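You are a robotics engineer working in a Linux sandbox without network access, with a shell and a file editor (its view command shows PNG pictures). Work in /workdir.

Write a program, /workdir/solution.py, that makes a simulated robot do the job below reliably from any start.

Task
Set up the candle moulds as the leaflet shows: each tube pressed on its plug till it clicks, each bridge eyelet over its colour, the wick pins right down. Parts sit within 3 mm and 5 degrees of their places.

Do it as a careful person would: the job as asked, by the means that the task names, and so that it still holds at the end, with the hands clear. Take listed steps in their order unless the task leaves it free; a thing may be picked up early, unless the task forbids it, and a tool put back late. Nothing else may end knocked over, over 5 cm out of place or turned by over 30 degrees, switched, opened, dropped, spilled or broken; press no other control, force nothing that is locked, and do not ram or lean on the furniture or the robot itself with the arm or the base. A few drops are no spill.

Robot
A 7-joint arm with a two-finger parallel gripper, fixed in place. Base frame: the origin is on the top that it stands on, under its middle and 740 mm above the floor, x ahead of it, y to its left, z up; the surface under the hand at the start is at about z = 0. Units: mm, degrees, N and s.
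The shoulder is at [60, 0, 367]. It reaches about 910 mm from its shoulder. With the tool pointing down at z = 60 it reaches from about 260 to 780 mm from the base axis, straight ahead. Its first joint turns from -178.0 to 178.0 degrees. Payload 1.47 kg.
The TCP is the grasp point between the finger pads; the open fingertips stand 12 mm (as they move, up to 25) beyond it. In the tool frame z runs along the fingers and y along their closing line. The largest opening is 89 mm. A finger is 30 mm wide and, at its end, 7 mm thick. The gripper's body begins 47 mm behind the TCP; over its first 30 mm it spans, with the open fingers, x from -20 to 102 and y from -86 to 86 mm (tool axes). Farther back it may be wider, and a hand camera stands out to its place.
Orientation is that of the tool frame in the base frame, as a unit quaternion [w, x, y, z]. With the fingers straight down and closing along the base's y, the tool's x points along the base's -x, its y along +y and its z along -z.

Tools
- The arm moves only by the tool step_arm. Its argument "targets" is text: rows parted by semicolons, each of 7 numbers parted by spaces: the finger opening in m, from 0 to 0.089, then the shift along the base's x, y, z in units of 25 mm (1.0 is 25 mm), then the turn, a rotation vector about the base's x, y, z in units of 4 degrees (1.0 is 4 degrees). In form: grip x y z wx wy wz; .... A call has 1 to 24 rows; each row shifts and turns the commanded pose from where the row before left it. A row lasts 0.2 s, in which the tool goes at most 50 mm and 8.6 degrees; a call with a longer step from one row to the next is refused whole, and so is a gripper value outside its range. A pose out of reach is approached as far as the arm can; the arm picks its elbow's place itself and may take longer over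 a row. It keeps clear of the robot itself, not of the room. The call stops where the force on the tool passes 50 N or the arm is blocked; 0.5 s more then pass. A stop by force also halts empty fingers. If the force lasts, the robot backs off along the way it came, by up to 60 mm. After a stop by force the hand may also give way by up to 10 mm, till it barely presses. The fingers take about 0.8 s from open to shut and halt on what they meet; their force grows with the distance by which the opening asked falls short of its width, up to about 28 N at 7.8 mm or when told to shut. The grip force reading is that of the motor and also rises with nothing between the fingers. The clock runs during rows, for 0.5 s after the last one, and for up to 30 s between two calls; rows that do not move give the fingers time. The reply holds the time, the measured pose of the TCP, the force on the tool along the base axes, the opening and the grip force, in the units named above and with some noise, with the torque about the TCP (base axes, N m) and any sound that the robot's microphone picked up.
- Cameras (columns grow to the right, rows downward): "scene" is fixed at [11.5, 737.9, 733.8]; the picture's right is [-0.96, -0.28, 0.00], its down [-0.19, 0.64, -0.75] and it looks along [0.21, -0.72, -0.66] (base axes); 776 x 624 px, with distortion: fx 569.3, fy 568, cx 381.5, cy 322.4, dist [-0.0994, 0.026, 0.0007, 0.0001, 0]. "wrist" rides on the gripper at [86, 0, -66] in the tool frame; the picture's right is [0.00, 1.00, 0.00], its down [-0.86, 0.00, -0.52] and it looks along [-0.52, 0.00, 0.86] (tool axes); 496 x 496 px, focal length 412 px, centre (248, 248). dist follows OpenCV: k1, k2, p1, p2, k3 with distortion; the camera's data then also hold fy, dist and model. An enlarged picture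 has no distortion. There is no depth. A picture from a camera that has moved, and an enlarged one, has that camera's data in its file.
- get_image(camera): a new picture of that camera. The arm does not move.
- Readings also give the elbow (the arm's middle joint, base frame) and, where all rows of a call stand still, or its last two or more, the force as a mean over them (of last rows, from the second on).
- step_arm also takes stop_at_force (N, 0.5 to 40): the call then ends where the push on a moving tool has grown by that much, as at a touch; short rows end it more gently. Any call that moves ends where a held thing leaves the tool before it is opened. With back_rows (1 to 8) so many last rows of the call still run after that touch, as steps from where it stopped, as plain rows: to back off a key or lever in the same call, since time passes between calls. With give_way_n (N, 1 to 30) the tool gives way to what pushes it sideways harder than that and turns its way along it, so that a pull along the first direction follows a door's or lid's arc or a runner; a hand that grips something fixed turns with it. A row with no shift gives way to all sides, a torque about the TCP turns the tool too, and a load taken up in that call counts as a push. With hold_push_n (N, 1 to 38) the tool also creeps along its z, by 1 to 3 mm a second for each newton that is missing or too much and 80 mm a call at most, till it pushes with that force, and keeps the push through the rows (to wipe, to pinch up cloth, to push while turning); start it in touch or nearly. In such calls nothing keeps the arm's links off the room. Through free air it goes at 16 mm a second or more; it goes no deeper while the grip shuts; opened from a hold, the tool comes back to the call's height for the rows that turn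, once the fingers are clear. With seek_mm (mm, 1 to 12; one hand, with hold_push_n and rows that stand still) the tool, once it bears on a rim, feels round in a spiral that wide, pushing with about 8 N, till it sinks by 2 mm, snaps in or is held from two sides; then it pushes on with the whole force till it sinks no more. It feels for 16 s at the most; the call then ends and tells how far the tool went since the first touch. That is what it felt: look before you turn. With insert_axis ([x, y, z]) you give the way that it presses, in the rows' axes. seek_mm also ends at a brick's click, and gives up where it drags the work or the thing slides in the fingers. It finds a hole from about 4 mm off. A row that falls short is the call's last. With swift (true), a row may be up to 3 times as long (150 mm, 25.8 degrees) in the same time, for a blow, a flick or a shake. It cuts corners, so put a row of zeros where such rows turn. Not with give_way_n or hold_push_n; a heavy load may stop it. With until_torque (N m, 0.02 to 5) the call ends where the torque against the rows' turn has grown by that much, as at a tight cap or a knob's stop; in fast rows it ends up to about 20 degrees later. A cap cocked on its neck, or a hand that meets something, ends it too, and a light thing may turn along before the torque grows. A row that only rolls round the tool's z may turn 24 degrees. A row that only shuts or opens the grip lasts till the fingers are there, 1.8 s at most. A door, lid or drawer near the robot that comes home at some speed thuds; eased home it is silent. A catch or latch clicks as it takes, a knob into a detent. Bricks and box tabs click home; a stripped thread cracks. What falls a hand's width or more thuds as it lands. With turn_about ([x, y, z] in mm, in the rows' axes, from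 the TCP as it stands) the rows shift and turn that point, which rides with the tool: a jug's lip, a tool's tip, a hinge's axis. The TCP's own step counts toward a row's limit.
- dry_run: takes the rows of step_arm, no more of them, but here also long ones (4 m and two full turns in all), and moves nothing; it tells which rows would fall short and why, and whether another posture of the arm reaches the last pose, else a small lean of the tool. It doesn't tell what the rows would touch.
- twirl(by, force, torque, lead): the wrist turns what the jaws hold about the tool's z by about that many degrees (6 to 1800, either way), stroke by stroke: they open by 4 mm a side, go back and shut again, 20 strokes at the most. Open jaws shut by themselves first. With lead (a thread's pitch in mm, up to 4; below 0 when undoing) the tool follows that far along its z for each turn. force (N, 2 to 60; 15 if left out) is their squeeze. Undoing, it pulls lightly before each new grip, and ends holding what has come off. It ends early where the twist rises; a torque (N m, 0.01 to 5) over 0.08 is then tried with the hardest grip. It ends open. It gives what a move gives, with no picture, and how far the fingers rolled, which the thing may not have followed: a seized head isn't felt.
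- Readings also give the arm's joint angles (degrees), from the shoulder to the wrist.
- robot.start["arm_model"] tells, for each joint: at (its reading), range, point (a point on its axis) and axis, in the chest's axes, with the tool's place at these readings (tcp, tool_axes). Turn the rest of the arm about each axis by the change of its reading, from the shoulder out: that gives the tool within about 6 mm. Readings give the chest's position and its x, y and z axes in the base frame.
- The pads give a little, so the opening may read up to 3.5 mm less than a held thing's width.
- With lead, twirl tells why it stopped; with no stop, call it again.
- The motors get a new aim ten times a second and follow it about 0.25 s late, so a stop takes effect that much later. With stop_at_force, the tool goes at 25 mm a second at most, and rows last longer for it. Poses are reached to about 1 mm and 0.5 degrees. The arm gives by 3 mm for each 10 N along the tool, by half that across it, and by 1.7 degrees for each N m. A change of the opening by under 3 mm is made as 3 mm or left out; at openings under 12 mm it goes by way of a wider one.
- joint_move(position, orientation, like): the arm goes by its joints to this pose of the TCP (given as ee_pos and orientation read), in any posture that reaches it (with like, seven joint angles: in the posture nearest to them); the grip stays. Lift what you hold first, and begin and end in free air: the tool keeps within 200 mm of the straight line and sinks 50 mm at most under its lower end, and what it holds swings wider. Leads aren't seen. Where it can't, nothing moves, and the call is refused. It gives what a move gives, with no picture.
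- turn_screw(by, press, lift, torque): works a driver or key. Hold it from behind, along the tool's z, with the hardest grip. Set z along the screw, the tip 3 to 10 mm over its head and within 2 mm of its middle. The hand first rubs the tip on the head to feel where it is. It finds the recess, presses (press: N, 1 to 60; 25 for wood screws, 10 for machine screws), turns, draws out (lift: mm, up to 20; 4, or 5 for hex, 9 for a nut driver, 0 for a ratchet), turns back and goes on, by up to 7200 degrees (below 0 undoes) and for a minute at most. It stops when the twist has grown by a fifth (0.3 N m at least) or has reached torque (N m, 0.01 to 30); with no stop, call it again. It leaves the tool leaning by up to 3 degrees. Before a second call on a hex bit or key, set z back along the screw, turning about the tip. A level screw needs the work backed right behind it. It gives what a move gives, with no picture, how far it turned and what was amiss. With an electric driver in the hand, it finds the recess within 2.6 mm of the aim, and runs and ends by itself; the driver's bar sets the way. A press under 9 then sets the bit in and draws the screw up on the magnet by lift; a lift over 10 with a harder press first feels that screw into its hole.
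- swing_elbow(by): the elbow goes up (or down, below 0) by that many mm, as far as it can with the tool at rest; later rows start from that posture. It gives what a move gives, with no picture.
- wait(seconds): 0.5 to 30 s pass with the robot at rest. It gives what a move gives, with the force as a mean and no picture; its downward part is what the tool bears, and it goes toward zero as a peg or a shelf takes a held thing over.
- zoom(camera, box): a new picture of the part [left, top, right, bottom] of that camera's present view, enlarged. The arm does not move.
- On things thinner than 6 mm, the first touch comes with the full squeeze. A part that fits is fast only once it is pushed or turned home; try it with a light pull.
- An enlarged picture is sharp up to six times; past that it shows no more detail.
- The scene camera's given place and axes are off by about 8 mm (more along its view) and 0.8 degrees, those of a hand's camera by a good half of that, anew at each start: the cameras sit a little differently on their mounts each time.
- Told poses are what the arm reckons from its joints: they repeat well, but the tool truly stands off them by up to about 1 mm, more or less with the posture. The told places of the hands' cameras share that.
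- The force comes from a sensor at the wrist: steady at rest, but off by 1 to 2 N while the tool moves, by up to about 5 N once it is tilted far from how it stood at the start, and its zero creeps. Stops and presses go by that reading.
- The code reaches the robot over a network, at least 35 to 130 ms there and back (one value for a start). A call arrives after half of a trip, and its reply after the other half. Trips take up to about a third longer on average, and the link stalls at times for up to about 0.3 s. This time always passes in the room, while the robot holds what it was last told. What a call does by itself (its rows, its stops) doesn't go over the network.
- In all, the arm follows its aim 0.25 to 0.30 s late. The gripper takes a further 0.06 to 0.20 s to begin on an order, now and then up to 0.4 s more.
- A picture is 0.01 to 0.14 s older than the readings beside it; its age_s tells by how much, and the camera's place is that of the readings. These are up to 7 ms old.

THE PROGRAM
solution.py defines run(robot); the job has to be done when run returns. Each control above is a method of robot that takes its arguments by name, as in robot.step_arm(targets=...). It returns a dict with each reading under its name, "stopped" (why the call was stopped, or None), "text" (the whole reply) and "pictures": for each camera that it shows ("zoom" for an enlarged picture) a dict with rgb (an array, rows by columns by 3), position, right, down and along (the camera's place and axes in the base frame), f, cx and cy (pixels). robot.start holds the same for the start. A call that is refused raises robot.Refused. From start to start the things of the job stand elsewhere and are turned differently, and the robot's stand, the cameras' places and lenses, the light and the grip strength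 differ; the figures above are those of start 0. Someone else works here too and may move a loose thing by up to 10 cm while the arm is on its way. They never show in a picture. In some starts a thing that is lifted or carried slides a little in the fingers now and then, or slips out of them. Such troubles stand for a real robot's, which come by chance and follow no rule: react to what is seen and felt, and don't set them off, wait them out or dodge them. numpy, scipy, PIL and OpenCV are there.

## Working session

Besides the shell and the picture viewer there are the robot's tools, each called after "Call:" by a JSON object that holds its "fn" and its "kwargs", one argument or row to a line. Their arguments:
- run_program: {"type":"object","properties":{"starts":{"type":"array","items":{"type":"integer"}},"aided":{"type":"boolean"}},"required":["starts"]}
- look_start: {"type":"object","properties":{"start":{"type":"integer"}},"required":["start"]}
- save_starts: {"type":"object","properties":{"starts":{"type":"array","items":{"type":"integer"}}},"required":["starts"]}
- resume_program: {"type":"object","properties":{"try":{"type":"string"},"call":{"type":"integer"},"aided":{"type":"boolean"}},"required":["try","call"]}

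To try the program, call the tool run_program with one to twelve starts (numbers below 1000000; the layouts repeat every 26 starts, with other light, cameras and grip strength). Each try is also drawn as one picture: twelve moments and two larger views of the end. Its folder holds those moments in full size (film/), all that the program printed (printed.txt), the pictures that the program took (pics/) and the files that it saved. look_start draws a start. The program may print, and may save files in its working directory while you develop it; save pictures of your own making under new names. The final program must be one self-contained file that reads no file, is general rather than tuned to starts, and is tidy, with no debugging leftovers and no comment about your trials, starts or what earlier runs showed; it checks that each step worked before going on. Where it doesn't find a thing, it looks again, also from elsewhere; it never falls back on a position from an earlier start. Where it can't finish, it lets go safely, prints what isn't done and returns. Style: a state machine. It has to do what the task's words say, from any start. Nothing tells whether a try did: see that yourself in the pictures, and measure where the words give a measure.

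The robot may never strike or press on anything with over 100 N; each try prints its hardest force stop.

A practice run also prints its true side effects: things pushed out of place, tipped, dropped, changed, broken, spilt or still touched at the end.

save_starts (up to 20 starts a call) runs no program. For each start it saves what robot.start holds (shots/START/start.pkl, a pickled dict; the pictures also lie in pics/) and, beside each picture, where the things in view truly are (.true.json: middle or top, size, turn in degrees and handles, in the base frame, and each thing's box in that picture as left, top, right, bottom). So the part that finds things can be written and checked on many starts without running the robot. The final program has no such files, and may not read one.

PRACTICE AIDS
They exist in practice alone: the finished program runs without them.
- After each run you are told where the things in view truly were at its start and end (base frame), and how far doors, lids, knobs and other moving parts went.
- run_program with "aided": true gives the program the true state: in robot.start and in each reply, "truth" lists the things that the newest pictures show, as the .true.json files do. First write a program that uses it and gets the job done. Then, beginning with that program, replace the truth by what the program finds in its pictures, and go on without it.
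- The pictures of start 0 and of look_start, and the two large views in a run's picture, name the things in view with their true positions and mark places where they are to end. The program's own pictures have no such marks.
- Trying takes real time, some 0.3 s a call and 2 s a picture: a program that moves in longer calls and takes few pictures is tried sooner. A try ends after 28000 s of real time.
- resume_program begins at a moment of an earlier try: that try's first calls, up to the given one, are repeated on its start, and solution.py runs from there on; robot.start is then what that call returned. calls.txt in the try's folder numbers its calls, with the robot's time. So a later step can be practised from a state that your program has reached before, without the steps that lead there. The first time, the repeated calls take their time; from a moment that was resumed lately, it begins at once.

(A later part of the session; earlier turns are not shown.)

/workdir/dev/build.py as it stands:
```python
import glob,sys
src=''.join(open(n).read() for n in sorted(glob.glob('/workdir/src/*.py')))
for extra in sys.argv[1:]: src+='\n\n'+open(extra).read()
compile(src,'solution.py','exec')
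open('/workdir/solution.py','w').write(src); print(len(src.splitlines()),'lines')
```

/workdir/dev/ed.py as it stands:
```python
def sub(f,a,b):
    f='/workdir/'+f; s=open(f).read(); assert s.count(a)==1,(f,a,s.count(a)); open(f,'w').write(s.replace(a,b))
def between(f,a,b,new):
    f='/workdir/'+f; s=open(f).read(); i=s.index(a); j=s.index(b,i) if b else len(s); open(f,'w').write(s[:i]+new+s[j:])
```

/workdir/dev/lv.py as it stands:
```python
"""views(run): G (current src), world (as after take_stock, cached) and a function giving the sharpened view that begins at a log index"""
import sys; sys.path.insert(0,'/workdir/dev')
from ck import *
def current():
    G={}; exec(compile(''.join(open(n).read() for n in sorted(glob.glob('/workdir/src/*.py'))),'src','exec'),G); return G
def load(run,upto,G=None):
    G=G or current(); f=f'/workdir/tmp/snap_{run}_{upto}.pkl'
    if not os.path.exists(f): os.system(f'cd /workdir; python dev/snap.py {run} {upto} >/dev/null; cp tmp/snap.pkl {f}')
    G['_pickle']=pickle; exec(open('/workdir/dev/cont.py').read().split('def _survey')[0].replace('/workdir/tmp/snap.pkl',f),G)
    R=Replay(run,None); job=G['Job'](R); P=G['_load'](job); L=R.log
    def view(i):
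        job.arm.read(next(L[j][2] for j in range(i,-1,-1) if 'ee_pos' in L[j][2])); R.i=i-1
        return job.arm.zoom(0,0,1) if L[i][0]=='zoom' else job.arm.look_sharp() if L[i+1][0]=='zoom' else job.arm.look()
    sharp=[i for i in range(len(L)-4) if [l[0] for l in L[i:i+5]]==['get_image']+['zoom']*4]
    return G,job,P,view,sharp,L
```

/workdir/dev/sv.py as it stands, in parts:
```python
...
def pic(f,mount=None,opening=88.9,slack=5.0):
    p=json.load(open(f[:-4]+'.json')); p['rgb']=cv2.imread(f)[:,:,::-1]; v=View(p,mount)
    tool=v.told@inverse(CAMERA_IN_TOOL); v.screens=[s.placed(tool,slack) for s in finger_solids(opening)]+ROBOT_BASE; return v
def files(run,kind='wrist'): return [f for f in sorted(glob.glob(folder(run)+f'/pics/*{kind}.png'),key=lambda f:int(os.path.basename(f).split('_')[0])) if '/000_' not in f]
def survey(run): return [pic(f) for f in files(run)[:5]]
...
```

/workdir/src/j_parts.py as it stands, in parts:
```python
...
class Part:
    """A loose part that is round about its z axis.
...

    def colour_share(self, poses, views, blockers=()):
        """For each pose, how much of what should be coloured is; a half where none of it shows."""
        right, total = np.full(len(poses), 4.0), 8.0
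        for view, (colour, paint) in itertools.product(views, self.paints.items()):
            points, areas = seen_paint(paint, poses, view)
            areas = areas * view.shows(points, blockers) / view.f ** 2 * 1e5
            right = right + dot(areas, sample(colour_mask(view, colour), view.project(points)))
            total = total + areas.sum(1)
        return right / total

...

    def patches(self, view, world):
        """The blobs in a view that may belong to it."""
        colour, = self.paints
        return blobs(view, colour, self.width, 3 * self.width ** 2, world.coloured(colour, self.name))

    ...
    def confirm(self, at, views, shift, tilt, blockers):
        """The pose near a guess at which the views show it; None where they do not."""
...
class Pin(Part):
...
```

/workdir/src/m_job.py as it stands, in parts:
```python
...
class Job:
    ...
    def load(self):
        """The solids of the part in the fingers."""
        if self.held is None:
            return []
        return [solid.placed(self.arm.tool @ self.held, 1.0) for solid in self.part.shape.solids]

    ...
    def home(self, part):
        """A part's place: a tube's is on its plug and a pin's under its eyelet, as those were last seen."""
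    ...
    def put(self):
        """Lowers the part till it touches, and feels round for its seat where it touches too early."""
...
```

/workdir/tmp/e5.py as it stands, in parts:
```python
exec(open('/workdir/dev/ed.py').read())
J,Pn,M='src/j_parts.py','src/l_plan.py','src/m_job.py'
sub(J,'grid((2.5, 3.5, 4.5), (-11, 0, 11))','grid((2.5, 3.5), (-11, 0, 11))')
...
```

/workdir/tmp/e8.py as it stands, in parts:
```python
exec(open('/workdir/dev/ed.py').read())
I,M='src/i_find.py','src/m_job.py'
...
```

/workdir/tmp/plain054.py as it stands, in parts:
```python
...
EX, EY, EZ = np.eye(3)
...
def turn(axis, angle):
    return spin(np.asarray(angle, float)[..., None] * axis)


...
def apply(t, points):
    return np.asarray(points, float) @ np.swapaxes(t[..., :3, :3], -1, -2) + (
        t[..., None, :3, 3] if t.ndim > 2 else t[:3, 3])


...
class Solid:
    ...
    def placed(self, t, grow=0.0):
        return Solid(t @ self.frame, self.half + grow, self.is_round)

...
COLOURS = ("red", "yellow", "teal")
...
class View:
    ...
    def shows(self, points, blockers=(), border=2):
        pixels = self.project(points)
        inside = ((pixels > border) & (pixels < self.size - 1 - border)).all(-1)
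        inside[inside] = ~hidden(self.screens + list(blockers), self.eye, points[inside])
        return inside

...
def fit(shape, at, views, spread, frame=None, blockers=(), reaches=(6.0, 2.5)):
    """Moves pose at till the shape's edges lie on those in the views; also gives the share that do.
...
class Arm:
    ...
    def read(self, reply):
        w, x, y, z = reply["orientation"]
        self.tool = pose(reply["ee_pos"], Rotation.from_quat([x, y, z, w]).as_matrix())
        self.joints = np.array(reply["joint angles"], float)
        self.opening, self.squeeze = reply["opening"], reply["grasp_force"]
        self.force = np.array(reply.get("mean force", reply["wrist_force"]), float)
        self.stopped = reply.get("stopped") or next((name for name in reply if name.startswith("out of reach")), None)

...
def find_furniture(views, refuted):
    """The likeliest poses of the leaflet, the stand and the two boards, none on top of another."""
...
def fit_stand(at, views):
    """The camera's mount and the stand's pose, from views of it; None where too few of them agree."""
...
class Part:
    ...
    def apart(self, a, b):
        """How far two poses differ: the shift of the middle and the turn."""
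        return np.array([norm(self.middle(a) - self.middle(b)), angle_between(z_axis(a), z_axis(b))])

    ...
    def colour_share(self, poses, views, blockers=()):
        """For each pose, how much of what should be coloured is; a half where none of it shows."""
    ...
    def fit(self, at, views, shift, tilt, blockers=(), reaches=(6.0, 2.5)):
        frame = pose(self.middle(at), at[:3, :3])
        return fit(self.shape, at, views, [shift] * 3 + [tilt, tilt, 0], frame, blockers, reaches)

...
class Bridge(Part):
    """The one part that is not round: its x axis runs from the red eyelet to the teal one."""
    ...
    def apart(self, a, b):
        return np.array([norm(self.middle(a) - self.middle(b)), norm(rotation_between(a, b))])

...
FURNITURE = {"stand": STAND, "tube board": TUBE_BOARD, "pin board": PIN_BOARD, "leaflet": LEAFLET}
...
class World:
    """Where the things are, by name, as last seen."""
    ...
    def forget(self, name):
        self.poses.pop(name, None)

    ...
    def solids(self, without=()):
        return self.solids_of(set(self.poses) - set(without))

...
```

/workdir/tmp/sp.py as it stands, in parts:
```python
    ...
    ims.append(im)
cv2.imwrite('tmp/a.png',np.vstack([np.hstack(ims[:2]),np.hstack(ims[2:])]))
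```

Call:
{"fn": "run_program", "kwargs": {
  "starts": [1023,1024,1025,1026,1027]
}}

```text
start 1023: the program ran to its end; ended at 1016 s after 715 calls; force stops 0; side effects: none; picture: runs/054_start1023/film.png
truly, at the start (base frame, mm): candle mould stand middle [288.0, -107.0, 62.0], turned -138.0 degrees; red mould plug middle [329.0, 143.0, 19.0], turned -79.0 degrees; wick pin middle [87.0, -230.0, 63.0], turned -135.0 degrees; yellow mould plug middle [422.0, 73.0, 19.0], turned -120.0 degrees; wick pin middle [45.0, -272.0, 63.0], turned -135.0 degrees; teal mould plug middle [480.0, 35.0, 19.0], turned -134.0 degrees; wick pin middle [3.0, -315.0, 63.0], turned -135.0 degrees; pin bridge middle [-4.0, -223.0, 21.0], turned -135.0 degrees; slim mould tube middle [402.0, 198.0, 24.0], turned -114.0 degrees; middle mould tube middle [458.0, 136.0, 28.0], turned 175.0 degrees; stout mould tube middle [556.0, 70.0, 32.0], turned -148.0 degrees; pin board middle [21.0, -247.0, 27.0], turned -135.0 degrees; leaflet middle [416.0, -286.0, 133.0], turned -133.0 degrees; teal t-shirt middle [19.0, -533.0, 30.0], its own corners (two of the hem, then the upper outer ends) [[-31.0, -506.0, 1.0], [22.0, -470.0, 1.0], [74.0, -452.0, 1.0], [38.0, -577.0, 1.0]], the middle of its top edge [47.0, -488.0, 33.0], 21% lying open
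truly, at the end (base frame, mm): candle mould stand middle [288.0, -107.0, 62.0], turned -138.0 degrees; red mould plug middle [341.0, -61.0, 31.0], turned -68.0 degrees; wick pin middle [341.0, -61.0, 80.0], turned -140.0 degrees; yellow mould plug middle [292.0, -103.0, 31.0], turned 147.0 degrees; wick pin middle [293.0, -103.0, 80.0], turned -139.0 degrees; teal mould plug middle [238.0, -151.0, 31.0], turned -121.0 degrees; wick pin middle [239.0, -151.0, 80.0], turned -52.0 degrees; pin bridge middle [289.0, -107.0, 113.0], turned -138.0 degrees; slim mould tube middle [341.0, -61.0, 69.0], turned 52.0 degrees; middle mould tube middle [292.0, -103.0, 69.0], turned 23.0 degrees; stout mould tube middle [238.0, -151.0, 69.0], turned 8.0 degrees; pin board middle [21.0, -247.0, 27.0], turned -135.0 degrees; leaflet middle [416.0, -286.0, 133.0], turned -133.0 degrees
Setback: the wick pin (red) has slid in the fingers
The candle moulds are set up.

start 1024: the program ran to its end; ended at 1057 s after 739 calls; force stops 0; side effects: none; picture: runs/054_start1024/film.png
truly, at the start (base frame, mm): candle mould stand middle [302.0, 188.0, 62.0], turned 6.0 degrees; red mould plug middle [209.0, 386.0, 19.0], turned 84.0 degrees; wick pin middle [274.0, -101.0, 63.0], turned -90.0 degrees; yellow mould plug middle [290.0, 316.0, 19.0], turned 113.0 degrees; wick pin middle [275.0, -161.0, 63.0], turned -90.0 degrees; teal mould plug middle [365.0, 355.0, 19.0], turned -90.0 degrees; wick pin middle [275.0, -221.0, 63.0], turned -90.0 degrees; pin bridge middle [205.0, -160.0, 21.0], turned -90.0 degrees; slim mould tube middle [215.0, 445.0, 43.0], turned -90.0 degrees; middle mould tube middle [273.0, 431.0, 28.0], turned -7.0 degrees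; stout mould tube middle [365.0, 445.0, 43.0], turned -90.0 degrees; leaflet middle [560.0, 132.0, 133.0], turned -90.0 degrees; teal t-shirt middle [440.0, -363.0, 30.0], its own corners (two of the hem, then the upper outer ends) [[386.0, -379.0, 1.0], [399.0, -317.0, 1.0], [422.0, -267.0, 1.0], [485.0, -380.0, 1.0]], the middle of its top edge [428.0, -312.0, 33.0], 21% lying open; pin board middle [240.0, -160.0, 27.0], turned -90.0 degrees
truly, at the end (base frame, mm): candle mould stand middle [302.0, 188.0, 62.0], turned 6.0 degrees; red mould plug middle [233.0, 180.0, 31.0], turned 61.0 degrees; wick pin middle [234.0, 180.0, 80.0], turned -83.0 degrees; yellow mould plug middle [296.0, 187.0, 31.0], turned 121.0 degrees; wick pin middle [297.0, 187.0, 80.0], turned -84.0 degrees; teal mould plug middle [368.0, 195.0, 31.0], turned -113.0 degrees; wick pin middle [369.0, 195.0, 80.0], turned -38.0 degrees; pin bridge middle [303.0, 187.0, 113.0], turned 6.0 degrees; slim mould tube middle [233.0, 180.0, 69.0], turned -98.0 degrees; middle mould tube middle [296.0, 187.0, 69.0], turned 85.0 degrees; stout mould tube middle [368.0, 195.0, 69.0], turned -66.0 degrees; tube board middle [295.0, 400.0, 4.0], turned -90.0 degrees; leaflet middle [560.0, 132.0, 133.0], turned -90.0 degrees; purple towel middle [261.0, 671.0, 28.0], its own corners [[200.0, 727.0, 55.0], [168.0, 618.0, 33.0], [318.0, 608.0, 38.0], [352.0, 724.0, 8.0]], 18% lying open; green linen box middle [260.0, 670.0, 35.0], turned -90.0 degrees
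Setback: the arm stopped on its way: stopped in row 5: the held thing left the tool; the commanded pose is now the measured one
The candle moulds are set up.

start 1025: the program ran to its end; ended at 1027 s after 717 calls; force stops 0; side effects: none; picture: runs/054_start1025/film.png
truly, at the start (base frame, mm): candle mould stand middle [359.0, 11.0, 62.0], turned -61.0 degrees; red mould plug middle [421.0, 169.0, 19.0], turned -125.0 degrees; wick pin middle [123.0, -195.0, 63.0], turned -135.0 degrees; yellow mould plug middle [476.0, 155.0, 19.0], turned -131.0 degrees; wick pin middle [80.0, -237.0, 63.0], turned -135.0 degrees; teal mould plug middle [586.0, 73.0, 19.0], turned 13.0 degrees; wick pin middle [38.0, -279.0, 63.0], turned -135.0 degrees; pin bridge middle [32.0, -187.0, 21.0], turned -135.0 degrees; slim mould tube middle [456.0, 255.0, 24.0], turned -108.0 degrees; middle mould tube middle [534.0, 199.0, 43.0], turned -125.0 degrees; stout mould tube middle [626.0, 160.0, 32.0], turned -167.0 degrees; tube board middle [512.0, 159.0, 4.0], turned -125.0 degrees; leaflet middle [491.0, -223.0, 133.0], turned -135.0 degrees
truly, at the end (base frame, mm): candle mould stand middle [359.0, 11.0, 62.0], turned -61.0 degrees; red mould plug middle [325.0, 73.0, 31.0], turned -39.0 degrees; wick pin middle [326.0, 73.0, 80.0], turned -137.0 degrees; yellow mould plug middle [357.0, 17.0, 31.0], turned 18.0 degrees; wick pin middle [356.0, 16.0, 80.0], turned -137.0 degrees; teal mould plug middle [391.0, -47.0, 31.0], turned -49.0 degrees; wick pin middle [391.0, -47.0, 80.0], turned -136.0 degrees; pin bridge middle [359.0, 11.0, 113.0], turned -61.0 degrees; slim mould tube middle [325.0, 73.0, 69.0], turned 130.0 degrees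; middle mould tube middle [357.0, 17.0, 69.0], turned -97.0 degrees; stout mould tube middle [391.0, -47.0, 69.0], turned 17.0 degrees; tube board middle [512.0, 159.0, 4.0], turned -125.0 degrees; purple towel middle [659.0, 360.0, 28.0], its own corners [[656.0, 443.0, 55.0], [556.0, 389.0, 33.0], [655.0, 275.0, 38.0], [762.0, 333.0, 8.0]], 18% lying open; green linen box middle [658.0, 360.0, 35.0], turned -135.0 degrees; leaflet middle [491.0, -223.0, 133.0], turned -135.0 degrees
Setback: the bridge has slid in the fingers
The candle moulds are set up.

start 1026: the program ran to its end; ended at 1120 s after 737 calls; force stops 0; side effects: none; picture: runs/054_start1026/film.png
truly, at the start (base frame, mm): candle mould stand middle [315.0, -68.0, 62.0], turned -138.0 degrees; red mould plug middle [403.0, 170.0, 19.0], turned -135.0 degrees; wick pin middle [123.0, -195.0, 63.0], turned -135.0 degrees; yellow mould plug middle [419.0, 97.0, 19.0], turned 28.0 degrees; wick pin middle [80.0, -237.0, 63.0], turned -135.0 degrees; teal mould plug middle [509.0, 64.0, 19.0], turned -135.0 degrees; wick pin middle [38.0, -279.0, 63.0], turned -135.0 degrees; pin bridge middle [32.0, -187.0, 21.0], turned -135.0 degrees; slim mould tube middle [447.0, 256.0, 24.0], turned -126.0 degrees; middle mould tube middle [527.0, 186.0, 28.0], turned -85.0 degrees; stout mould tube middle [607.0, 72.0, 29.0], turned -52.0 degrees; tube board middle [491.0, 145.0, 4.0], turned -135.0 degrees; leaflet middle [481.0, -224.0, 133.0], turned -135.0 degrees
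truly, at the end (base frame, mm): candle mould stand middle [315.0, -68.0, 62.0], turned -138.0 degrees; red mould plug middle [367.0, -22.0, 31.0], turned 147.0 degrees; wick pin middle [367.0, -22.0, 80.0], turned -138.0 degrees; yellow mould plug middle [319.0, -64.0, 31.0], turned -154.0 degrees; wick pin middle [320.0, -64.0, 80.0], turned -138.0 degrees; teal mould plug middle [265.0, -111.0, 31.0], turned -138.0 degrees; wick pin middle [266.0, -112.0, 80.0], turned -63.0 degrees; pin bridge middle [315.0, -69.0, 113.0], turned -138.0 degrees; slim mould tube middle [367.0, -22.0, 69.0], turned 53.0 degrees; middle mould tube middle [319.0, -64.0, 69.0], turned 113.0 degrees; stout mould tube middle [265.0, -111.0, 69.0], turned -143.0 degrees; tube board middle [491.0, 145.0, 4.0], turned -135.0 degrees; leaflet middle [481.0, -224.0, 133.0], turned -135.0 degrees; pin board middle [56.0, -212.0, 27.0], turned -135.0 degrees
Setback: the teal tube is not where it should be
The candle moulds are set up.

start 1027: the program ran to its end; ended at 985 s after 678 calls; force stops 0; side effects: none; picture: runs/054_start1027/film.png
truly, at the start (base frame, mm): candle mould stand middle [323.0, -366.0, 62.0], turned -95.0 degrees; red mould plug middle [228.0, -207.0, 15.0], turned 24.0 degrees; wick pin middle [250.0, -601.0, 63.0], turned -84.0 degrees; yellow mould plug middle [293.0, -136.0, 19.0], turned -82.0 degrees; wick pin middle [256.0, -660.0, 63.0], turned -84.0 degrees; teal mould plug middle [362.0, -166.0, 19.0], turned -89.0 degrees; wick pin middle [263.0, -720.0, 63.0], turned -84.0 degrees; pin bridge middle [187.0, -667.0, 21.0], turned -84.0 degrees; slim mould tube middle [212.0, -119.0, 24.0], turned -44.0 degrees; middle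 mould tube middle [280.0, -47.0, 43.0], turned -82.0 degrees; stout mould tube middle [350.0, -61.0, 32.0], turned -83.0 degrees; pin board middle [222.0, -663.0, 27.0], turned -84.0 degrees; leaflet middle [553.0, -365.0, 133.0], turned -89.0 degrees; tube board middle [292.0, -91.0, 4.0], turned -82.0 degrees
truly, at the end (base frame, mm): candle mould stand middle [323.0, -366.0, 62.0], turned -95.0 degrees; red mould plug middle [328.0, -296.0, 31.0], turned 172.0 degrees; wick pin middle [329.0, -297.0, 80.0], turned -80.0 degrees; yellow mould plug middle [324.0, -360.0, 31.0], turned -86.0 degrees; wick pin middle [324.0, -361.0, 80.0], turned -80.0 degrees; teal mould plug middle [317.0, -432.0, 31.0], turned -94.0 degrees; wick pin middle [317.0, -433.0, 80.0], turned 38.0 degrees; pin bridge middle [323.0, -367.0, 113.0], turned -95.0 degrees; slim mould tube middle [328.0, -296.0, 69.0], turned -166.0 degrees; middle mould tube middle [324.0, -360.0, 69.0], turned -87.0 degrees; stout mould tube middle [317.0, -432.0, 69.0], turned 170.0 degrees; leaflet middle [553.0, -365.0, 133.0], turned -89.0 degrees; tube board middle [292.0, -91.0, 4.0], turned -82.0 degrees
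The candle moulds are set up.
```

Call:
{"fn": "run_program", "kwargs": {
  "starts": [1028,1029,1030,1042,1044]
}}

```text
start 1028: the program ran to its end; ended at 1130 s after 773 calls; force stops 0; side effects: none; picture: runs/055_start1028/film.png
truly, at the start (base frame, mm): candle mould stand middle [277.0, 6.0, 62.0], turned -88.0 degrees; red mould plug middle [173.0, 149.0, 16.0], turned -120.0 degrees; wick pin middle [184.0, -251.0, 63.0], turned -81.0 degrees; yellow mould plug middle [252.0, 216.0, 19.0], turned 8.0 degrees; wick pin middle [193.0, -310.0, 63.0], turned -81.0 degrees; teal mould plug middle [359.0, 204.0, 19.0], turned 89.0 degrees; wick pin middle [203.0, -369.0, 63.0], turned -81.0 degrees; pin bridge middle [125.0, -320.0, 21.0], turned -81.0 degrees; slim mould tube middle [149.0, 268.0, 24.0], turned -96.0 degrees; middle mould tube middle [253.0, 293.0, 28.0], turned -126.0 degrees; stout mould tube middle [344.0, 298.0, 32.0], turned 169.0 degrees; leaflet middle [485.0, -84.0, 133.0], turned -96.0 degrees; teal t-shirt middle [390.0, -513.0, 30.0], its own corners (two of the hem, then the upper outer ends) [[336.0, -529.0, 1.0], [349.0, -467.0, 1.0], [372.0, -417.0, 1.0], [435.0, -531.0, 1.0]], the middle of its top edge [378.0, -462.0, 33.0], 21% lying open; pin board middle [159.0, -315.0, 27.0], turned -81.0 degrees
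truly, at the end (base frame, mm): candle mould stand middle [277.0, 6.0, 62.0], turned -88.0 degrees; red mould plug middle [275.0, 76.0, 31.0], turned 170.0 degrees; wick pin middle [274.0, 75.0, 80.0], turned -72.0 degrees; yellow mould plug middle [277.0, 12.0, 31.0], turned -94.0 degrees; wick pin middle [277.0, 11.0, 80.0], turned -72.0 degrees; teal mould plug middle [280.0, -60.0, 31.0], turned 92.0 degrees; wick pin middle [280.0, -61.0, 80.0], turned -73.0 degrees; pin bridge middle [277.0, 6.0, 113.0], turned -88.0 degrees; slim mould tube middle [275.0, 76.0, 69.0], turned 104.0 degrees; middle mould tube middle [277.0, 12.0, 69.0], turned -67.0 degrees; stout mould tube middle [280.0, -60.0, 69.0], turned -63.0 degrees; pin board middle [159.0, -315.0, 27.0], turned -81.0 degrees; leaflet middle [485.0, -84.0, 133.0], turned -96.0 degrees; tube board middle [245.0, 250.0, 4.0], turned -90.0 degrees
The candle moulds are set up.

start 1029: the program ran to its end; ended at 1083 s after 722 calls; force stops 0; side effects: none; picture: runs/055_start1029/film.png
truly, at the start (base frame, mm): candle mould stand middle [326.0, -69.0, 62.0], turned -138.0 degrees; red mould plug middle [376.0, 191.0, 19.0], turned -21.0 degrees; wick pin middle [123.0, -195.0, 63.0], turned -135.0 degrees; yellow mould plug middle [425.0, 97.0, 19.0], turned -149.0 degrees; wick pin middle [80.0, -237.0, 63.0], turned -135.0 degrees; teal mould plug middle [542.0, 37.0, 19.0], turned 94.0 degrees; wick pin middle [38.0, -279.0, 63.0], turned -135.0 degrees; pin bridge middle [32.0, -187.0, 21.0], turned -135.0 degrees; slim mould tube middle [446.0, 198.0, 24.0], turned -106.0 degrees; middle mould tube middle [519.0, 215.0, 28.0], turned -111.0 degrees; stout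 mould tube middle [593.0, 134.0, 32.0], turned -9.0 degrees; leaflet middle [491.0, -223.0, 133.0], turned -135.0 degrees; pin board middle [57.0, -212.0, 27.0], turned -135.0 degrees
truly, at the end (base frame, mm): candle mould stand middle [326.0, -69.0, 62.0], turned -138.0 degrees; red mould plug middle [378.0, -23.0, 31.0], turned -9.0 degrees; wick pin middle [378.0, -22.0, 80.0], turned -138.0 degrees; yellow mould plug middle [331.0, -66.0, 31.0], turned 163.0 degrees; wick pin middle [331.0, -66.0, 80.0], turned -128.0 degrees; teal mould plug middle [277.0, -113.0, 31.0], turned -69.0 degrees; wick pin middle [276.0, -114.0, 80.0], turned -142.0 degrees; pin bridge middle [326.0, -70.0, 113.0], turned -138.0 degrees; slim mould tube middle [378.0, -23.0, 69.0], turned 54.0 degrees; middle mould tube middle [331.0, -66.0, 69.0], turned 0.0 degrees; stout mould tube middle [277.0, -113.0, 69.0], turned 9.0 degrees; tube board middle [491.0, 145.0, 4.0], turned -135.0 degrees; leaflet middle [491.0, -223.0, 133.0], turned -135.0 degrees; pin board middle [57.0, -212.0, 27.0], turned -135.0 degrees
The candle moulds are set up.

start 1030: the program ran to its end; ended at 1156 s after 769 calls; force stops 0; side effects: none; picture: runs/055_start1030/film.png
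truly, at the start (base frame, mm): candle mould stand middle [279.0, -88.0, 62.0], turned -136.0 degrees; red mould plug middle [324.0, 146.0, 19.0], turned 54.0 degrees; wick pin middle [88.0, -230.0, 63.0], turned -136.0 degrees; yellow mould plug middle [402.0, 133.0, 19.0], turned -166.0 degrees; wick pin middle [45.0, -272.0, 63.0], turned -136.0 degrees; teal mould plug middle [479.0, 22.0, 19.0], turned -118.0 degrees; wick pin middle [2.0, -313.0, 63.0], turned -136.0 degrees; slim mould tube middle [385.0, 209.0, 24.0], turned -67.0 degrees; middle mould tube middle [520.0, 155.0, 28.0], turned -156.0 degrees; stout mould tube middle [589.0, -16.0, 24.0], turned 89.0 degrees; leaflet middle [449.0, -235.0, 133.0], turned -138.0 degrees; pin board middle [21.0, -246.0, 27.0], turned -136.0 degrees
truly, at the end (base frame, mm): candle mould stand middle [279.0, -88.0, 62.0], turned -136.0 degrees; red mould plug middle [330.0, -40.0, 31.0], turned 53.0 degrees; wick pin middle [330.0, -41.0, 80.0], turned -138.0 degrees; yellow mould plug middle [284.0, -85.0, 31.0], turned -168.0 degrees; wick pin middle [284.0, -85.0, 80.0], turned -136.0 degrees; teal mould plug middle [231.0, -134.0, 31.0], turned -166.0 degrees; wick pin middle [231.0, -134.0, 80.0], turned 28.0 degrees; pin bridge middle [279.0, -89.0, 113.0], turned -137.0 degrees; slim mould tube middle [330.0, -40.0, 69.0], turned 129.0 degrees; middle mould tube middle [284.0, -85.0, 69.0], turned -82.0 degrees; stout mould tube middle [231.0, -134.0, 69.0], turned 87.0 degrees; tube board middle [462.0, 130.0, 4.0], turned -135.0 degrees; leaflet middle [448.0, -235.0, 133.0], turned -138.0 degrees; pin board middle [21.0, -246.0, 27.0], turned -136.0 degrees
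The candle moulds are set up.

start 1042: the program ran to its end; ended at 1191 s after 805 calls; force stops 0; side effects: none; picture: runs/055_start1042/film.png
truly, at the start (base frame, mm): candle mould stand middle [268.0, 87.0, 62.0], turned -109.0 degrees; red mould plug middle [145.0, 335.0, 19.0], turned -144.0 degrees; wick pin middle [225.0, -151.0, 63.0], turned -90.0 degrees; yellow mould plug middle [224.0, 313.0, 19.0], turned 74.0 degrees; wick pin middle [225.0, -211.0, 63.0], turned -90.0 degrees; teal mould plug middle [313.0, 311.0, 19.0], turned -87.0 degrees; wick pin middle [225.0, -271.0, 63.0], turned -90.0 degrees; slim mould tube middle [159.0, 393.0, 43.0], turned -87.0 degrees; middle mould tube middle [234.0, 397.0, 43.0], turned -87.0 degrees; stout mould tube middle [309.0, 401.0, 43.0], turned -87.0 degrees; teal t-shirt middle [390.0, -413.0, 30.0], its own corners (two of the hem, then the upper outer ends) [[336.0, -429.0, 1.0], [349.0, -367.0, 1.0], [372.0, -317.0, 1.0], [435.0, -431.0, 1.0]], the middle of its top edge [378.0, -362.0, 33.0], 21% lying open; pin board middle [190.0, -210.0, 27.0], turned -90.0 degrees
truly, at the end (base frame, mm): candle mould stand middle [268.0, 87.0, 62.0], turned -109.0 degrees; red mould plug middle [291.0, 153.0, 31.0], turned 152.0 degrees; wick pin middle [291.0, 154.0, 80.0], turned -95.0 degrees; yellow mould plug middle [270.0, 93.0, 31.0], turned 70.0 degrees; wick pin middle [269.0, 93.0, 80.0], turned -94.0 degrees; teal mould plug middle [246.0, 25.0, 31.0], turned 43.0 degrees; wick pin middle [246.0, 25.0, 80.0], turned 57.0 degrees; pin bridge middle [268.0, 87.0, 113.0], turned -109.0 degrees; slim mould tube middle [291.0, 153.0, 69.0], turned -92.0 degrees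; middle mould tube middle [270.0, 93.0, 69.0], turned -75.0 degrees; stout mould tube middle [246.0, 25.0, 69.0], turned -91.0 degrees; tube board middle [241.0, 352.0, 4.0], turned -87.0 degrees; leaflet middle [493.0, 142.0, 133.0], turned -90.0 degrees
Setback: the red plug cannot be taken where it lies
Setback: the wick pin (teal) did not go in
Setback: the wick pin (teal) has slid in the fingers
The candle moulds are set up.
Not seen in place at the last look: bridge.

start 1044: the program ran to its end; ended at 1227 s after 848 calls; force stops 0; side effects: none; picture: runs/055_start1044/film.png
truly, at the start (base frame, mm): candle mould stand middle [480.0, 97.0, 62.0], turned -51.0 degrees; red mould plug middle [549.0, 252.0, 19.0], turned -137.0 degrees; wick pin middle [264.0, -124.0, 63.0], turned -135.0 degrees; yellow mould plug middle [601.0, 197.0, 19.0], turned -137.0 degrees; wick pin middle [222.0, -166.0, 63.0], turned -135.0 degrees; teal mould plug middle [654.0, 121.0, 19.0], turned -31.0 degrees; wick pin middle [179.0, -209.0, 63.0], turned -135.0 degrees; pin bridge middle [173.0, -117.0, 21.0], turned -135.0 degrees; slim mould tube middle [590.0, 323.0, 24.0], turned -81.0 degrees; middle mould tube middle [650.0, 258.0, 28.0], turned 179.0 degrees; stout mould tube middle [718.0, 204.0, 43.0], turned -137.0 degrees; tube board middle [637.0, 224.0, 4.0], turned -137.0 degrees
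truly, at the end (base frame, mm): candle mould stand middle [480.0, 97.0, 62.0], turned -51.0 degrees; red mould plug middle [436.0, 151.0, 31.0], turned -99.0 degrees; wick pin middle [437.0, 151.0, 80.0], turned -80.0 degrees; yellow mould plug middle [476.0, 102.0, 31.0], turned -157.0 degrees; wick pin middle [477.0, 101.0, 80.0], turned -65.0 degrees; teal mould plug middle [521.0, 45.0, 31.0], turned -113.0 degrees; wick pin middle [522.0, 45.0, 80.0], turned -126.0 degrees; pin bridge middle [480.0, 97.0, 113.0], turned -51.0 degrees; slim mould tube middle [436.0, 151.0, 69.0], turned 140.0 degrees; middle mould tube middle [476.0, 102.0, 69.0], turned 58.0 degrees; stout mould tube middle [521.0, 45.0, 69.0], turned -143.0 degrees; leaflet middle [638.0, -133.0, 133.0], turned -132.0 degrees; pin board middle [198.0, -141.0, 27.0], turned -135.0 degrees; tube board middle [637.0, 224.0, 4.0], turned -137.0 degrees
Setback: the arm stopped on its way: stopped in row 9: the held thing left the tool; the commanded pose is now the measured one
Setback: the arm stopped on its way: stopped in row 19: the held thing left the tool; the commanded pose is now the measured one
The candle moulds are set up.
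```

```bash
cd /workdir; cat > tmp/ins.py <<'E'
import sys; sys.path.insert(0,'dev')
from sv import *
run='055_start1042'; fs=files(run)[-3:]
cv2.imwrite('tmp/a.png',np.hstack([cv2.resize(cv2.imread(f),(420,420)) for f in fs]))
views=survey(run); f=find_furniture(views,[]); W=World()
for n,s in FURNITURE.items(): W.put(n,s,f[s])
mount,W.poses['stand']=fit_stand(W.poses['stand'],[pic(x) for x in files(run)[5:9]])
for c in COLOURS:
    for k in (Plug,Tube,Pin):
        p=k(c); W.put(p.name,p.shape,W.poses['stand']@p.home)
B=Bridge(); V=[pic(x,mount) for x in fs]; home=W.poses['stand']@B.home
at,a=B.fit(home,V,1.5,2,W.solids()); print(B.apart(at,home),a,B.colour_share(at[None],V,W.solids()))
for v in V: print(np.round(v.eye),B.fit(home,[v],1.5,2,W.solids())[1])
E
python tmp/ins.py 2>&1 | head
```

```text
[1.06 0.62] 0.807743658210948 [0.02]
[461. 158. 331.] 0.9125
[ 231. -114.  332.] 0.7007575757575758
[112. 217. 333.] 0.8716981132075472
```

View /workdir/tmp/a.png

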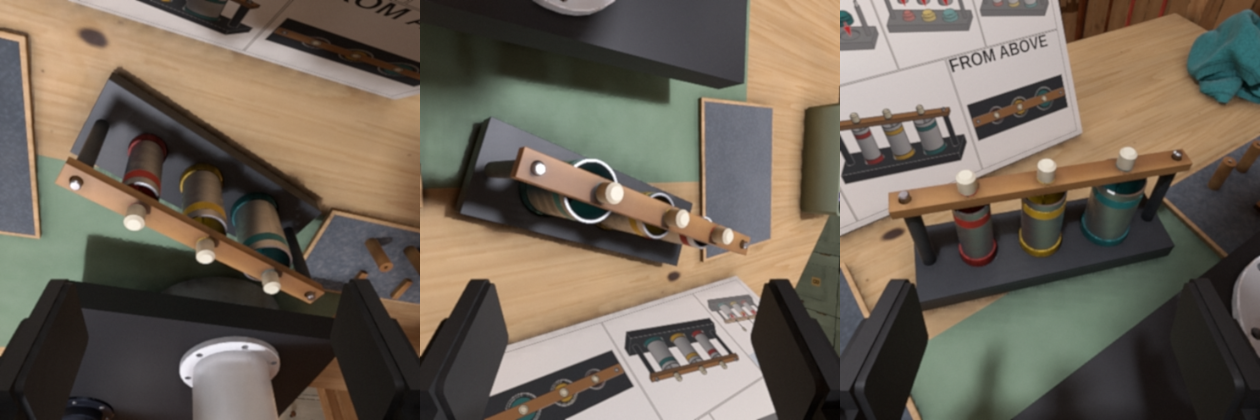

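```bash
cd /workdir && grep -n -A12 "^def hidden" src/*.py | cut -c1-150; python - <<'E' || exit 1
exec(open('dev/ed.py').read())
sub('src/j_parts.py','''    def patches(self, view, world):
        return [blob for c in COLOURS''','''    def colour_share(self, poses, views, blockers=()):
        """An eyelet counts as hidden also close beside a pin's head."""
        return super().colour_share(poses, views, [solid.placed(np.eye(4), 2.5) for solid in blockers])

    def patches(self, view, world):
        return [blob for c in COLOURS''')
E
cat >> tmp/ins.py <<'E'
print('covered',B.confirm(home,V,1.5,2,W.solids()) is not None)
for c in COLOURS: W.forget(Pin(c).name)
for x in files(run)[-22:-3]:
    v=pic(x,mount,31.0,0)
    if v.shows(apply(home,np.array([[0,0,10.]])))[0]:
        print(os.path.basename(x)[:4],[round(float(g(B,h[None],[v],W.solids())[0]),2) for h in (home,home@turn(EZ,180)) for g in (Part.colour_share,Bridge.colour_share)])
E
python tmp/ins.py 2>&1 | head -24; python dev/lint.py | head
```

```text
src/d_solids.py:61:def hidden(solids, eye, points):
src/d_solids.py-62-    out = np.zeros(np.broadcast_shapes(np.shape(eye), points.shape)[:-1], bool)
src/d_solids.py-63-    if np.ndim(eye) == 1 and out.size:
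src/d_solids.py-64-        rays = unit(points - eye).reshape(-1, 3)
src/d_solids.py-65-        aim = rays.mean(0)
src/d_solids.py-66-        cone = angle_between(rays, aim).max()
src/d_solids.py-67-        solids = [solid for solid in solids if solid.within(eye, aim, cone)]
src/d_solids.py-68-    for solid in solids:
src/d_solids.py-69-        out |= np.isfinite(solid.crossing(eye, points))
src/d_solids.py-70-    return out
src/d_solids.py-71-
src/d_solids.py-72-
src/d_solids.py-73-def box_edges(solid):
[1.06 0.62] 0.807743658210948 [0.5]
[461. 158. 331.] 0.9125
[ 231. -114.  332.] 0.7007575757575758
[112. 217. 333.] 0.8716981132075472
covered True
088_ [0.08, 0.08, 0.08, 0.08]
341_ [0.38, 0.38, 0.01, 0.01]
408_ [0.15, 0.15, 0.3, 0.3]
475_ [0.46, 0.46, 0.0, 0.0]
576_ [0.14, 0.14, 0.0, 0.0]
577_ [0.14, 0.14, 0.0, 0.0]
636_ [0.34, 0.34, 0.01, 0.01]
685_ [0.33, 0.33, 0.01, 0.01]
744_ [0.38, 0.38, 0.01, 0.01]
817_ [0.32, 0.32, 0.01, 0.01]
```

```bash
cd /workdir && python dev/build.py | head -3 && cp solution.py tmp/plain056.py
```

```text
2377 lines
```

Call:
{"fn": "run_program", "kwargs": {
  "starts": [1031,1032,1033,1034,1035]
}}

```text
start 1031: the program ran to its end; ended at 1000 s after 699 calls; force stops 0; side effects: none; picture: runs/056_start1031/film.png
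truly, at the start (base frame, mm): candle mould stand middle [310.0, 233.0, 62.0], turned -95.0 degrees; red mould plug middle [187.0, 424.0, 19.0], turned 160.0 degrees; wick pin middle [257.0, 0.0, 63.0], turned -86.0 degrees; yellow mould plug middle [290.0, 455.0, 19.0], turned -90.0 degrees; wick pin middle [262.0, -60.0, 63.0], turned -86.0 degrees; teal mould plug middle [399.0, 457.0, 19.0], turned 3.0 degrees; wick pin middle [266.0, -120.0, 63.0], turned -86.0 degrees; pin bridge middle [192.0, -64.0, 21.0], turned -86.0 degrees; slim mould tube middle [189.0, 513.0, 24.0], turned -94.0 degrees; middle mould tube middle [290.0, 545.0, 43.0], turned -90.0 degrees; stout mould tube middle [391.0, 560.0, 32.0], turned -137.0 degrees; leaflet middle [542.0, 178.0, 133.0], turned -90.0 degrees; pin board middle [227.0, -62.0, 27.0], turned -86.0 degrees; teal t-shirt middle [440.0, -263.0, 30.0], its own corners (two of the hem, then the upper outer ends) [[386.0, -279.0, 1.0], [399.0, -217.0, 1.0], [422.0, -167.0, 1.0], [485.0, -280.0, 1.0]], the middle of its top edge [428.0, -212.0, 33.0], 21% lying open
truly, at the end (base frame, mm): candle mould stand middle [310.0, 233.0, 62.0], turned -95.0 degrees; red mould plug middle [316.0, 303.0, 31.0], turned 159.0 degrees; wick pin middle [315.0, 302.0, 80.0], turned -49.0 degrees; yellow mould plug middle [311.0, 239.0, 31.0], turned -94.0 degrees; wick pin middle [310.0, 239.0, 80.0], turned -94.0 degrees; teal mould plug middle [305.0, 167.0, 31.0], turned 73.0 degrees; wick pin middle [304.0, 167.0, 80.0], turned -80.0 degrees; pin bridge middle [309.0, 233.0, 113.0], turned -95.0 degrees; slim mould tube middle [316.0, 303.0, 69.0], turned 74.0 degrees; middle mould tube middle [311.0, 239.0, 69.0], turned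 176.0 degrees; stout mould tube middle [305.0, 167.0, 69.0], turned -68.0 degrees; leaflet middle [542.0, 178.0, 133.0], turned -90.0 degrees; pin board middle [227.0, -62.0, 27.0], turned -86.0 degrees; teal t-shirt middle [440.0, -263.0, 30.0], its own corners (two of the hem, then the upper outer ends) [[386.0, -279.0, 1.0], [399.0, -217.0, 1.0], [422.0, -167.0, 1.0], [485.0, -280.0, 1.0]], the middle of its top edge [428.0, -212.0, 33.0], 21% lying open
The candle moulds are set up.

start 1032: the program ran to its end; ended at 1112 s after 727 calls; force stops 0; side effects: none; picture: runs/056_start1032/film.png
truly, at the start (base frame, mm): candle mould stand middle [275.0, 85.0, 62.0], turned -90.0 degrees; red mould plug middle [119.0, 297.0, 16.0], turned -164.0 degrees; wick pin middle [225.0, -151.0, 63.0], turned -90.0 degrees; yellow mould plug middle [226.0, 264.0, 19.0], turned 152.0 degrees; wick pin middle [225.0, -211.0, 63.0], turned -90.0 degrees; teal mould plug middle [301.0, 302.0, 19.0], turned 95.0 degrees; wick pin middle [225.0, -271.0, 63.0], turned -90.0 degrees; slim mould tube middle [181.0, 377.0, 24.0], turned -75.0 degrees; middle mould tube middle [240.0, 395.0, 43.0], turned -90.0 degrees; stout mould tube middle [315.0, 395.0, 43.0], turned -90.0 degrees; teal t-shirt middle [390.0, -413.0, 30.0], its own corners (two of the hem, then the upper outer ends) [[336.0, -429.0, 1.0], [349.0, -367.0, 1.0], [372.0, -317.0, 1.0], [435.0, -431.0, 1.0]], the middle of its top edge [378.0, -362.0, 33.0], 21% lying open; leaflet middle [485.0, 103.0, 133.0], turned -90.0 degrees; pin board middle [190.0, -210.0, 27.0], turned -90.0 degrees
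truly, at the end (base frame, mm): candle mould stand middle [275.0, 85.0, 62.0], turned -90.0 degrees; red mould plug middle [275.0, 156.0, 31.0], turned 60.0 degrees; wick pin middle [274.0, 156.0, 80.0], turned -89.0 degrees; yellow mould plug middle [275.0, 91.0, 31.0], turned 152.0 degrees; wick pin middle [276.0, 91.0, 80.0], turned -90.0 degrees; teal mould plug middle [276.0, 19.0, 31.0], turned 95.0 degrees; wick pin middle [276.0, 19.0, 80.0], turned -89.0 degrees; pin bridge middle [275.0, 85.0, 113.0], turned -89.0 degrees; slim mould tube middle [275.0, 156.0, 69.0], turned 87.0 degrees; middle mould tube middle [275.0, 91.0, 69.0], turned -89.0 degrees; stout mould tube middle [276.0, 19.0, 69.0], turned -93.0 degrees; tube board middle [245.0, 350.0, 4.0], turned -90.0 degrees; leaflet middle [485.0, 103.0, 133.0], turned -90.0 degrees; pin board middle [190.0, -210.0, 27.0], turned -90.0 degrees
Setback: the red tube is not where it should be
The candle moulds are set up.

start 1033: the program ran to its end; ended at 4445 s after 3102 calls; force stops 0; side effects: none; picture: runs/056_start1033/film.png
truly, at the start (base frame, mm): candle mould stand middle [322.0, -59.0, 62.0], turned -129.0 degrees; red mould plug middle [358.0, 160.0, 19.0], turned 122.0 degrees; wick pin middle [123.0, -195.0, 63.0], turned -135.0 degrees; yellow mould plug middle [456.0, 117.0, 19.0], turned -135.0 degrees; wick pin middle [80.0, -237.0, 63.0], turned -135.0 degrees; teal mould plug middle [535.0, 27.0, 19.0], turned 29.0 degrees; wick pin middle [38.0, -279.0, 63.0], turned -135.0 degrees; pin bridge middle [32.0, -187.0, 21.0], turned -135.0 degrees; slim mould tube middle [437.0, 236.0, 24.0], turned -107.0 degrees; middle mould tube middle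 [552.0, 169.0, 28.0], turned -154.0 degrees; stout mould tube middle [586.0, 93.0, 32.0], turned 117.0 degrees; teal t-shirt middle [54.0, -497.0, 30.0], its own corners (two of the hem, then the upper outer ends) [[5.0, -471.0, 1.0], [58.0, -435.0, 1.0], [109.0, -417.0, 1.0], [73.0, -541.0, 1.0]], the middle of its top edge [82.0, -453.0, 33.0], 21% lying open; leaflet middle [491.0, -223.0, 133.0], turned -135.0 degrees; pin board middle [57.0, -212.0, 27.0], turned -135.0 degrees
truly, at the end (base frame, mm): candle mould stand middle [322.0, -59.0, 62.0], turned -129.0 degrees; red mould plug middle [366.0, -5.0, 31.0], turned 22.0 degrees; wick pin middle [366.0, -4.0, 80.0], turned -147.0 degrees; yellow mould plug middle [326.0, -53.0, 31.0], turned 140.0 degrees; wick pin middle [326.0, -54.0, 80.0], turned -130.0 degrees; teal mould plug middle [280.0, -110.0, 31.0], turned -131.0 degrees; wick pin middle [281.0, -110.0, 80.0], turned -144.0 degrees; pin bridge middle [322.0, -59.0, 113.0], turned -129.0 degrees; slim mould tube middle [366.0, -5.0, 69.0], turned 61.0 degrees; middle mould tube middle [326.0, -53.0, 69.0], turned -20.0 degrees; stout mould tube middle [280.0, -110.0, 69.0], turned 175.0 degrees; leaflet middle [491.0, -223.0, 133.0], turned -135.0 degrees; tube board middle [491.0, 145.0, 4.0], turned -135.0 degrees
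Setback: the arm stopped on its way: stopped in row 4: the held thing left the tool; the commanded pose is now the measured one
Setback: the arm stopped on its way: stopped in row 19: the held thing left the tool; the commanded pose is now the measured one
Setback: the yellow plug is not where it should be
Setback: the arm did not reach its pose
Setback: the arm did not reach its pose
Setback: the arm did not reach its pose
Setback: the arm stopped on its way: stopped in row 12: the held thing left the tool; the commanded pose is now the measured one
Setback: the arm stopped on its way: stopped in row 19: the held thing left the tool; the commanded pose is now the measured one
Setback: the arm stopped on its way: stopped in row 4: the held thing left the tool; the commanded pose is now the measured one
The candle moulds are set up.

start 1034: the program ran to its end; ended at 1106 s after 753 calls; force stops 0; side effects: none; picture: runs/056_start1034/film.png
truly, at the start (base frame, mm): candle mould stand middle [319.0, -57.0, 62.0], turned -142.0 degrees; red mould plug middle [434.0, 164.0, 19.0], turned 150.0 degrees; wick pin middle [123.0, -195.0, 63.0], turned -135.0 degrees; yellow mould plug middle [490.0, 106.0, 19.0], turned -69.0 degrees; wick pin middle [80.0, -237.0, 63.0], turned -135.0 degrees; teal mould plug middle [535.0, 38.0, 19.0], turned -47.0 degrees; wick pin middle [38.0, -279.0, 63.0], turned -135.0 degrees; pin bridge middle [32.0, -187.0, 21.0], turned -135.0 degrees; slim mould tube middle [417.0, 240.0, 24.0], turned -114.0 degrees; middle mould tube middle [522.0, 201.0, 28.0], turned -136.0 degrees; stout mould tube middle [581.0, 139.0, 32.0], turned -137.0 degrees; leaflet middle [490.0, -217.0, 133.0], turned -136.0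 degrees; tube board middle [489.0, 154.0, 4.0], turned -134.0 degrees
truly, at the end (base frame, mm): candle mould stand middle [319.0, -57.0, 62.0], turned -142.0 degrees; red mould plug middle [375.0, -15.0, 31.0], turned -157.0 degrees; wick pin middle [374.0, -15.0, 80.0], turned -128.0 degrees; yellow mould plug middle [324.0, -53.0, 31.0], turned -146.0 degrees; wick pin middle [324.0, -54.0, 80.0], turned -127.0 degrees; teal mould plug middle [266.0, -97.0, 31.0], turned 156.0 degrees; wick pin middle [266.0, -98.0, 80.0], turned -37.0 degrees; pin bridge middle [319.0, -57.0, 113.0], turned -142.0 degrees; slim mould tube middle [375.0, -15.0, 69.0], turned 131.0 degrees; middle mould tube middle [324.0, -53.0, 69.0], turned -64.0 degrees; stout mould tube middle [266.0, -97.0, 69.0], turned -4.0 degrees; tube board middle [489.0, 154.0, 4.0], turned -134.0 degrees; leaflet middle [490.0, -217.0, 133.0], turned -136.0 degrees; pin board middle [56.0, -212.0, 27.0], turned -135.0 degrees
Setback: the yellow tube has slid in the fingers
The candle moulds are set up.

start 1035: the program ran to its end; ended at 1064 s after 698 calls; force stops 0; side effects: none; picture: runs/056_start1035/film.png
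truly, at the start (base frame, mm): candle mould stand middle [459.0, 73.0, 62.0], turned -69.0 degrees; red mould plug middle [580.0, 254.0, 19.0], turned -168.0 degrees; wick pin middle [241.0, -98.0, 63.0], turned -129.0 degrees; yellow mould plug middle [598.0, 187.0, 19.0], turned -135.0 degrees; wick pin middle [203.0, -145.0, 63.0], turned -129.0 degrees; teal mould plug middle [683.0, 90.0, 17.0], turned 126.0 degrees; wick pin middle [165.0, -191.0, 63.0], turned -129.0 degrees; pin bridge middle [150.0, -101.0, 21.0], turned -129.0 degrees; slim mould tube middle [608.0, 304.0, 43.0], turned -135.0 degrees; middle mould tube middle [660.0, 218.0, 28.0], turned -145.0 degrees; stout mould tube middle [707.0, 170.0, 32.0], turned -29.0 degrees; leaflet middle [568.0, -196.0, 133.0], turned -138.0 degrees; pin board middle [177.0, -123.0, 27.0], turned -129.0 degrees
truly, at the end (base frame, mm): candle mould stand middle [459.0, 73.0, 62.0], turned -69.0 degrees; red mould plug middle [433.0, 138.0, 31.0], turned -115.0 degrees; wick pin middle [433.0, 138.0, 80.0], turned -129.0 degrees; yellow mould plug middle [457.0, 79.0, 31.0], turned -130.0 degrees; wick pin middle [457.0, 79.0, 80.0], turned -83.0 degrees; teal mould plug middle [483.0, 12.0, 31.0], turned 130.0 degrees; wick pin middle [483.0, 12.0, 80.0], turned -128.0 degrees; pin bridge middle [459.0, 73.0, 113.0], turned -68.0 degrees; slim mould tube middle [433.0, 138.0, 69.0], turned -113.0 degrees; middle mould tube middle [457.0, 79.0, 69.0], turned 3.0 degrees; stout mould tube middle [483.0, 12.0, 69.0], turned 101.0 degrees; leaflet middle [568.0, -196.0, 133.0], turned -138.0 degrees; pin board middle [177.0, -123.0, 27.0], turned -129.0 degrees; tube board middle [633.0, 216.0, 4.0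], turned -135.0 degrees
Setback: the teal tube did not click
The candle moulds are set up.
```

```bash
cd /workdir; python - <<'E' | cut -c1-1500 | head -20
import json,glob,os,collections
fs=sorted(glob.glob('/workdir/runs/056_start1033/pics/*wrist.json'),key=lambda f:int(os.path.basename(f).split('_')[0]))
calls=[l.split() for l in open('/workdir/runs/056_start1033/calls.txt') if 'get_image' in l]
print(len(fs),len(calls))
o=[]
for f,c in zip(fs[1:],calls):
    p=json.load(open(f)); o.append(f"{float(c[1]):.0f}s#{os.path.basename(f).split('_')[0]}:"+','.join(str(round(x)) for x in p['position']))
print(' '.join(o[14:70])); print(' '.join(o[110:135]))
E
```

```text
67 66
258s#199:406,-204,309 263s#206:557,207,309 271s#215:237,90,309 343s#270:267,-194,157 418s#329:311,-73,158 1363s#975:520,-58,323 1369s#982:288,-253,322 1377s#991:289,136,322 1386s#1001:658,249,308 1397s#1012:807,-163,309 1407s#1022:474,30,310 1838s#1318:652,250,309 1843s#1326:802,-162,309 1854s#1336:469,31,310 2377s#1702:520,-57,322 2384s#1709:288,-253,323 2393s#1717:223,112,323 2401s#1726:491,321,309 2408s#1734:550,-14,310 2418s#1744:832,35,309 2879s#2062:624,399,308 2885s#2070:455,104,309 2894s#2079:833,38,309 3384s#2416:474,-185,323 3390s#2424:422,112,323 3399s#2433:171,-186,323 3410s#2444:491,322,309 3418s#2452:551,-12,309 3427s#2462:833,38,309 3551s#2546:520,-58,322 3558s#2553:288,-252,322 3567s#2561:223,113,323 3575s#2570:213,435,309 3580s#2577:631,283,309 3586s#2585:461,578,309 3653s#2628:336,-141,157 3717s#2669:474,68,323 3723s#2678:357,-254,322 3730s#2686:171,68,323 3738s#2695:123,269,309 3743s#2703:516,126,309 3751s#2711:385,488,309 3825s#2759:402,-97,109 3927s#2833:448,-74,109 4034s#2911:407,43,216 4157s#2990:208,-200,241 4240s#3042:245,-189,331 4326s#3096:377,-124,330 4404s#3146:377,-110,311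 4427s#3160:357,-253,322 4434s#3168:357,136,323 4441s#3176:520,-58,322
```

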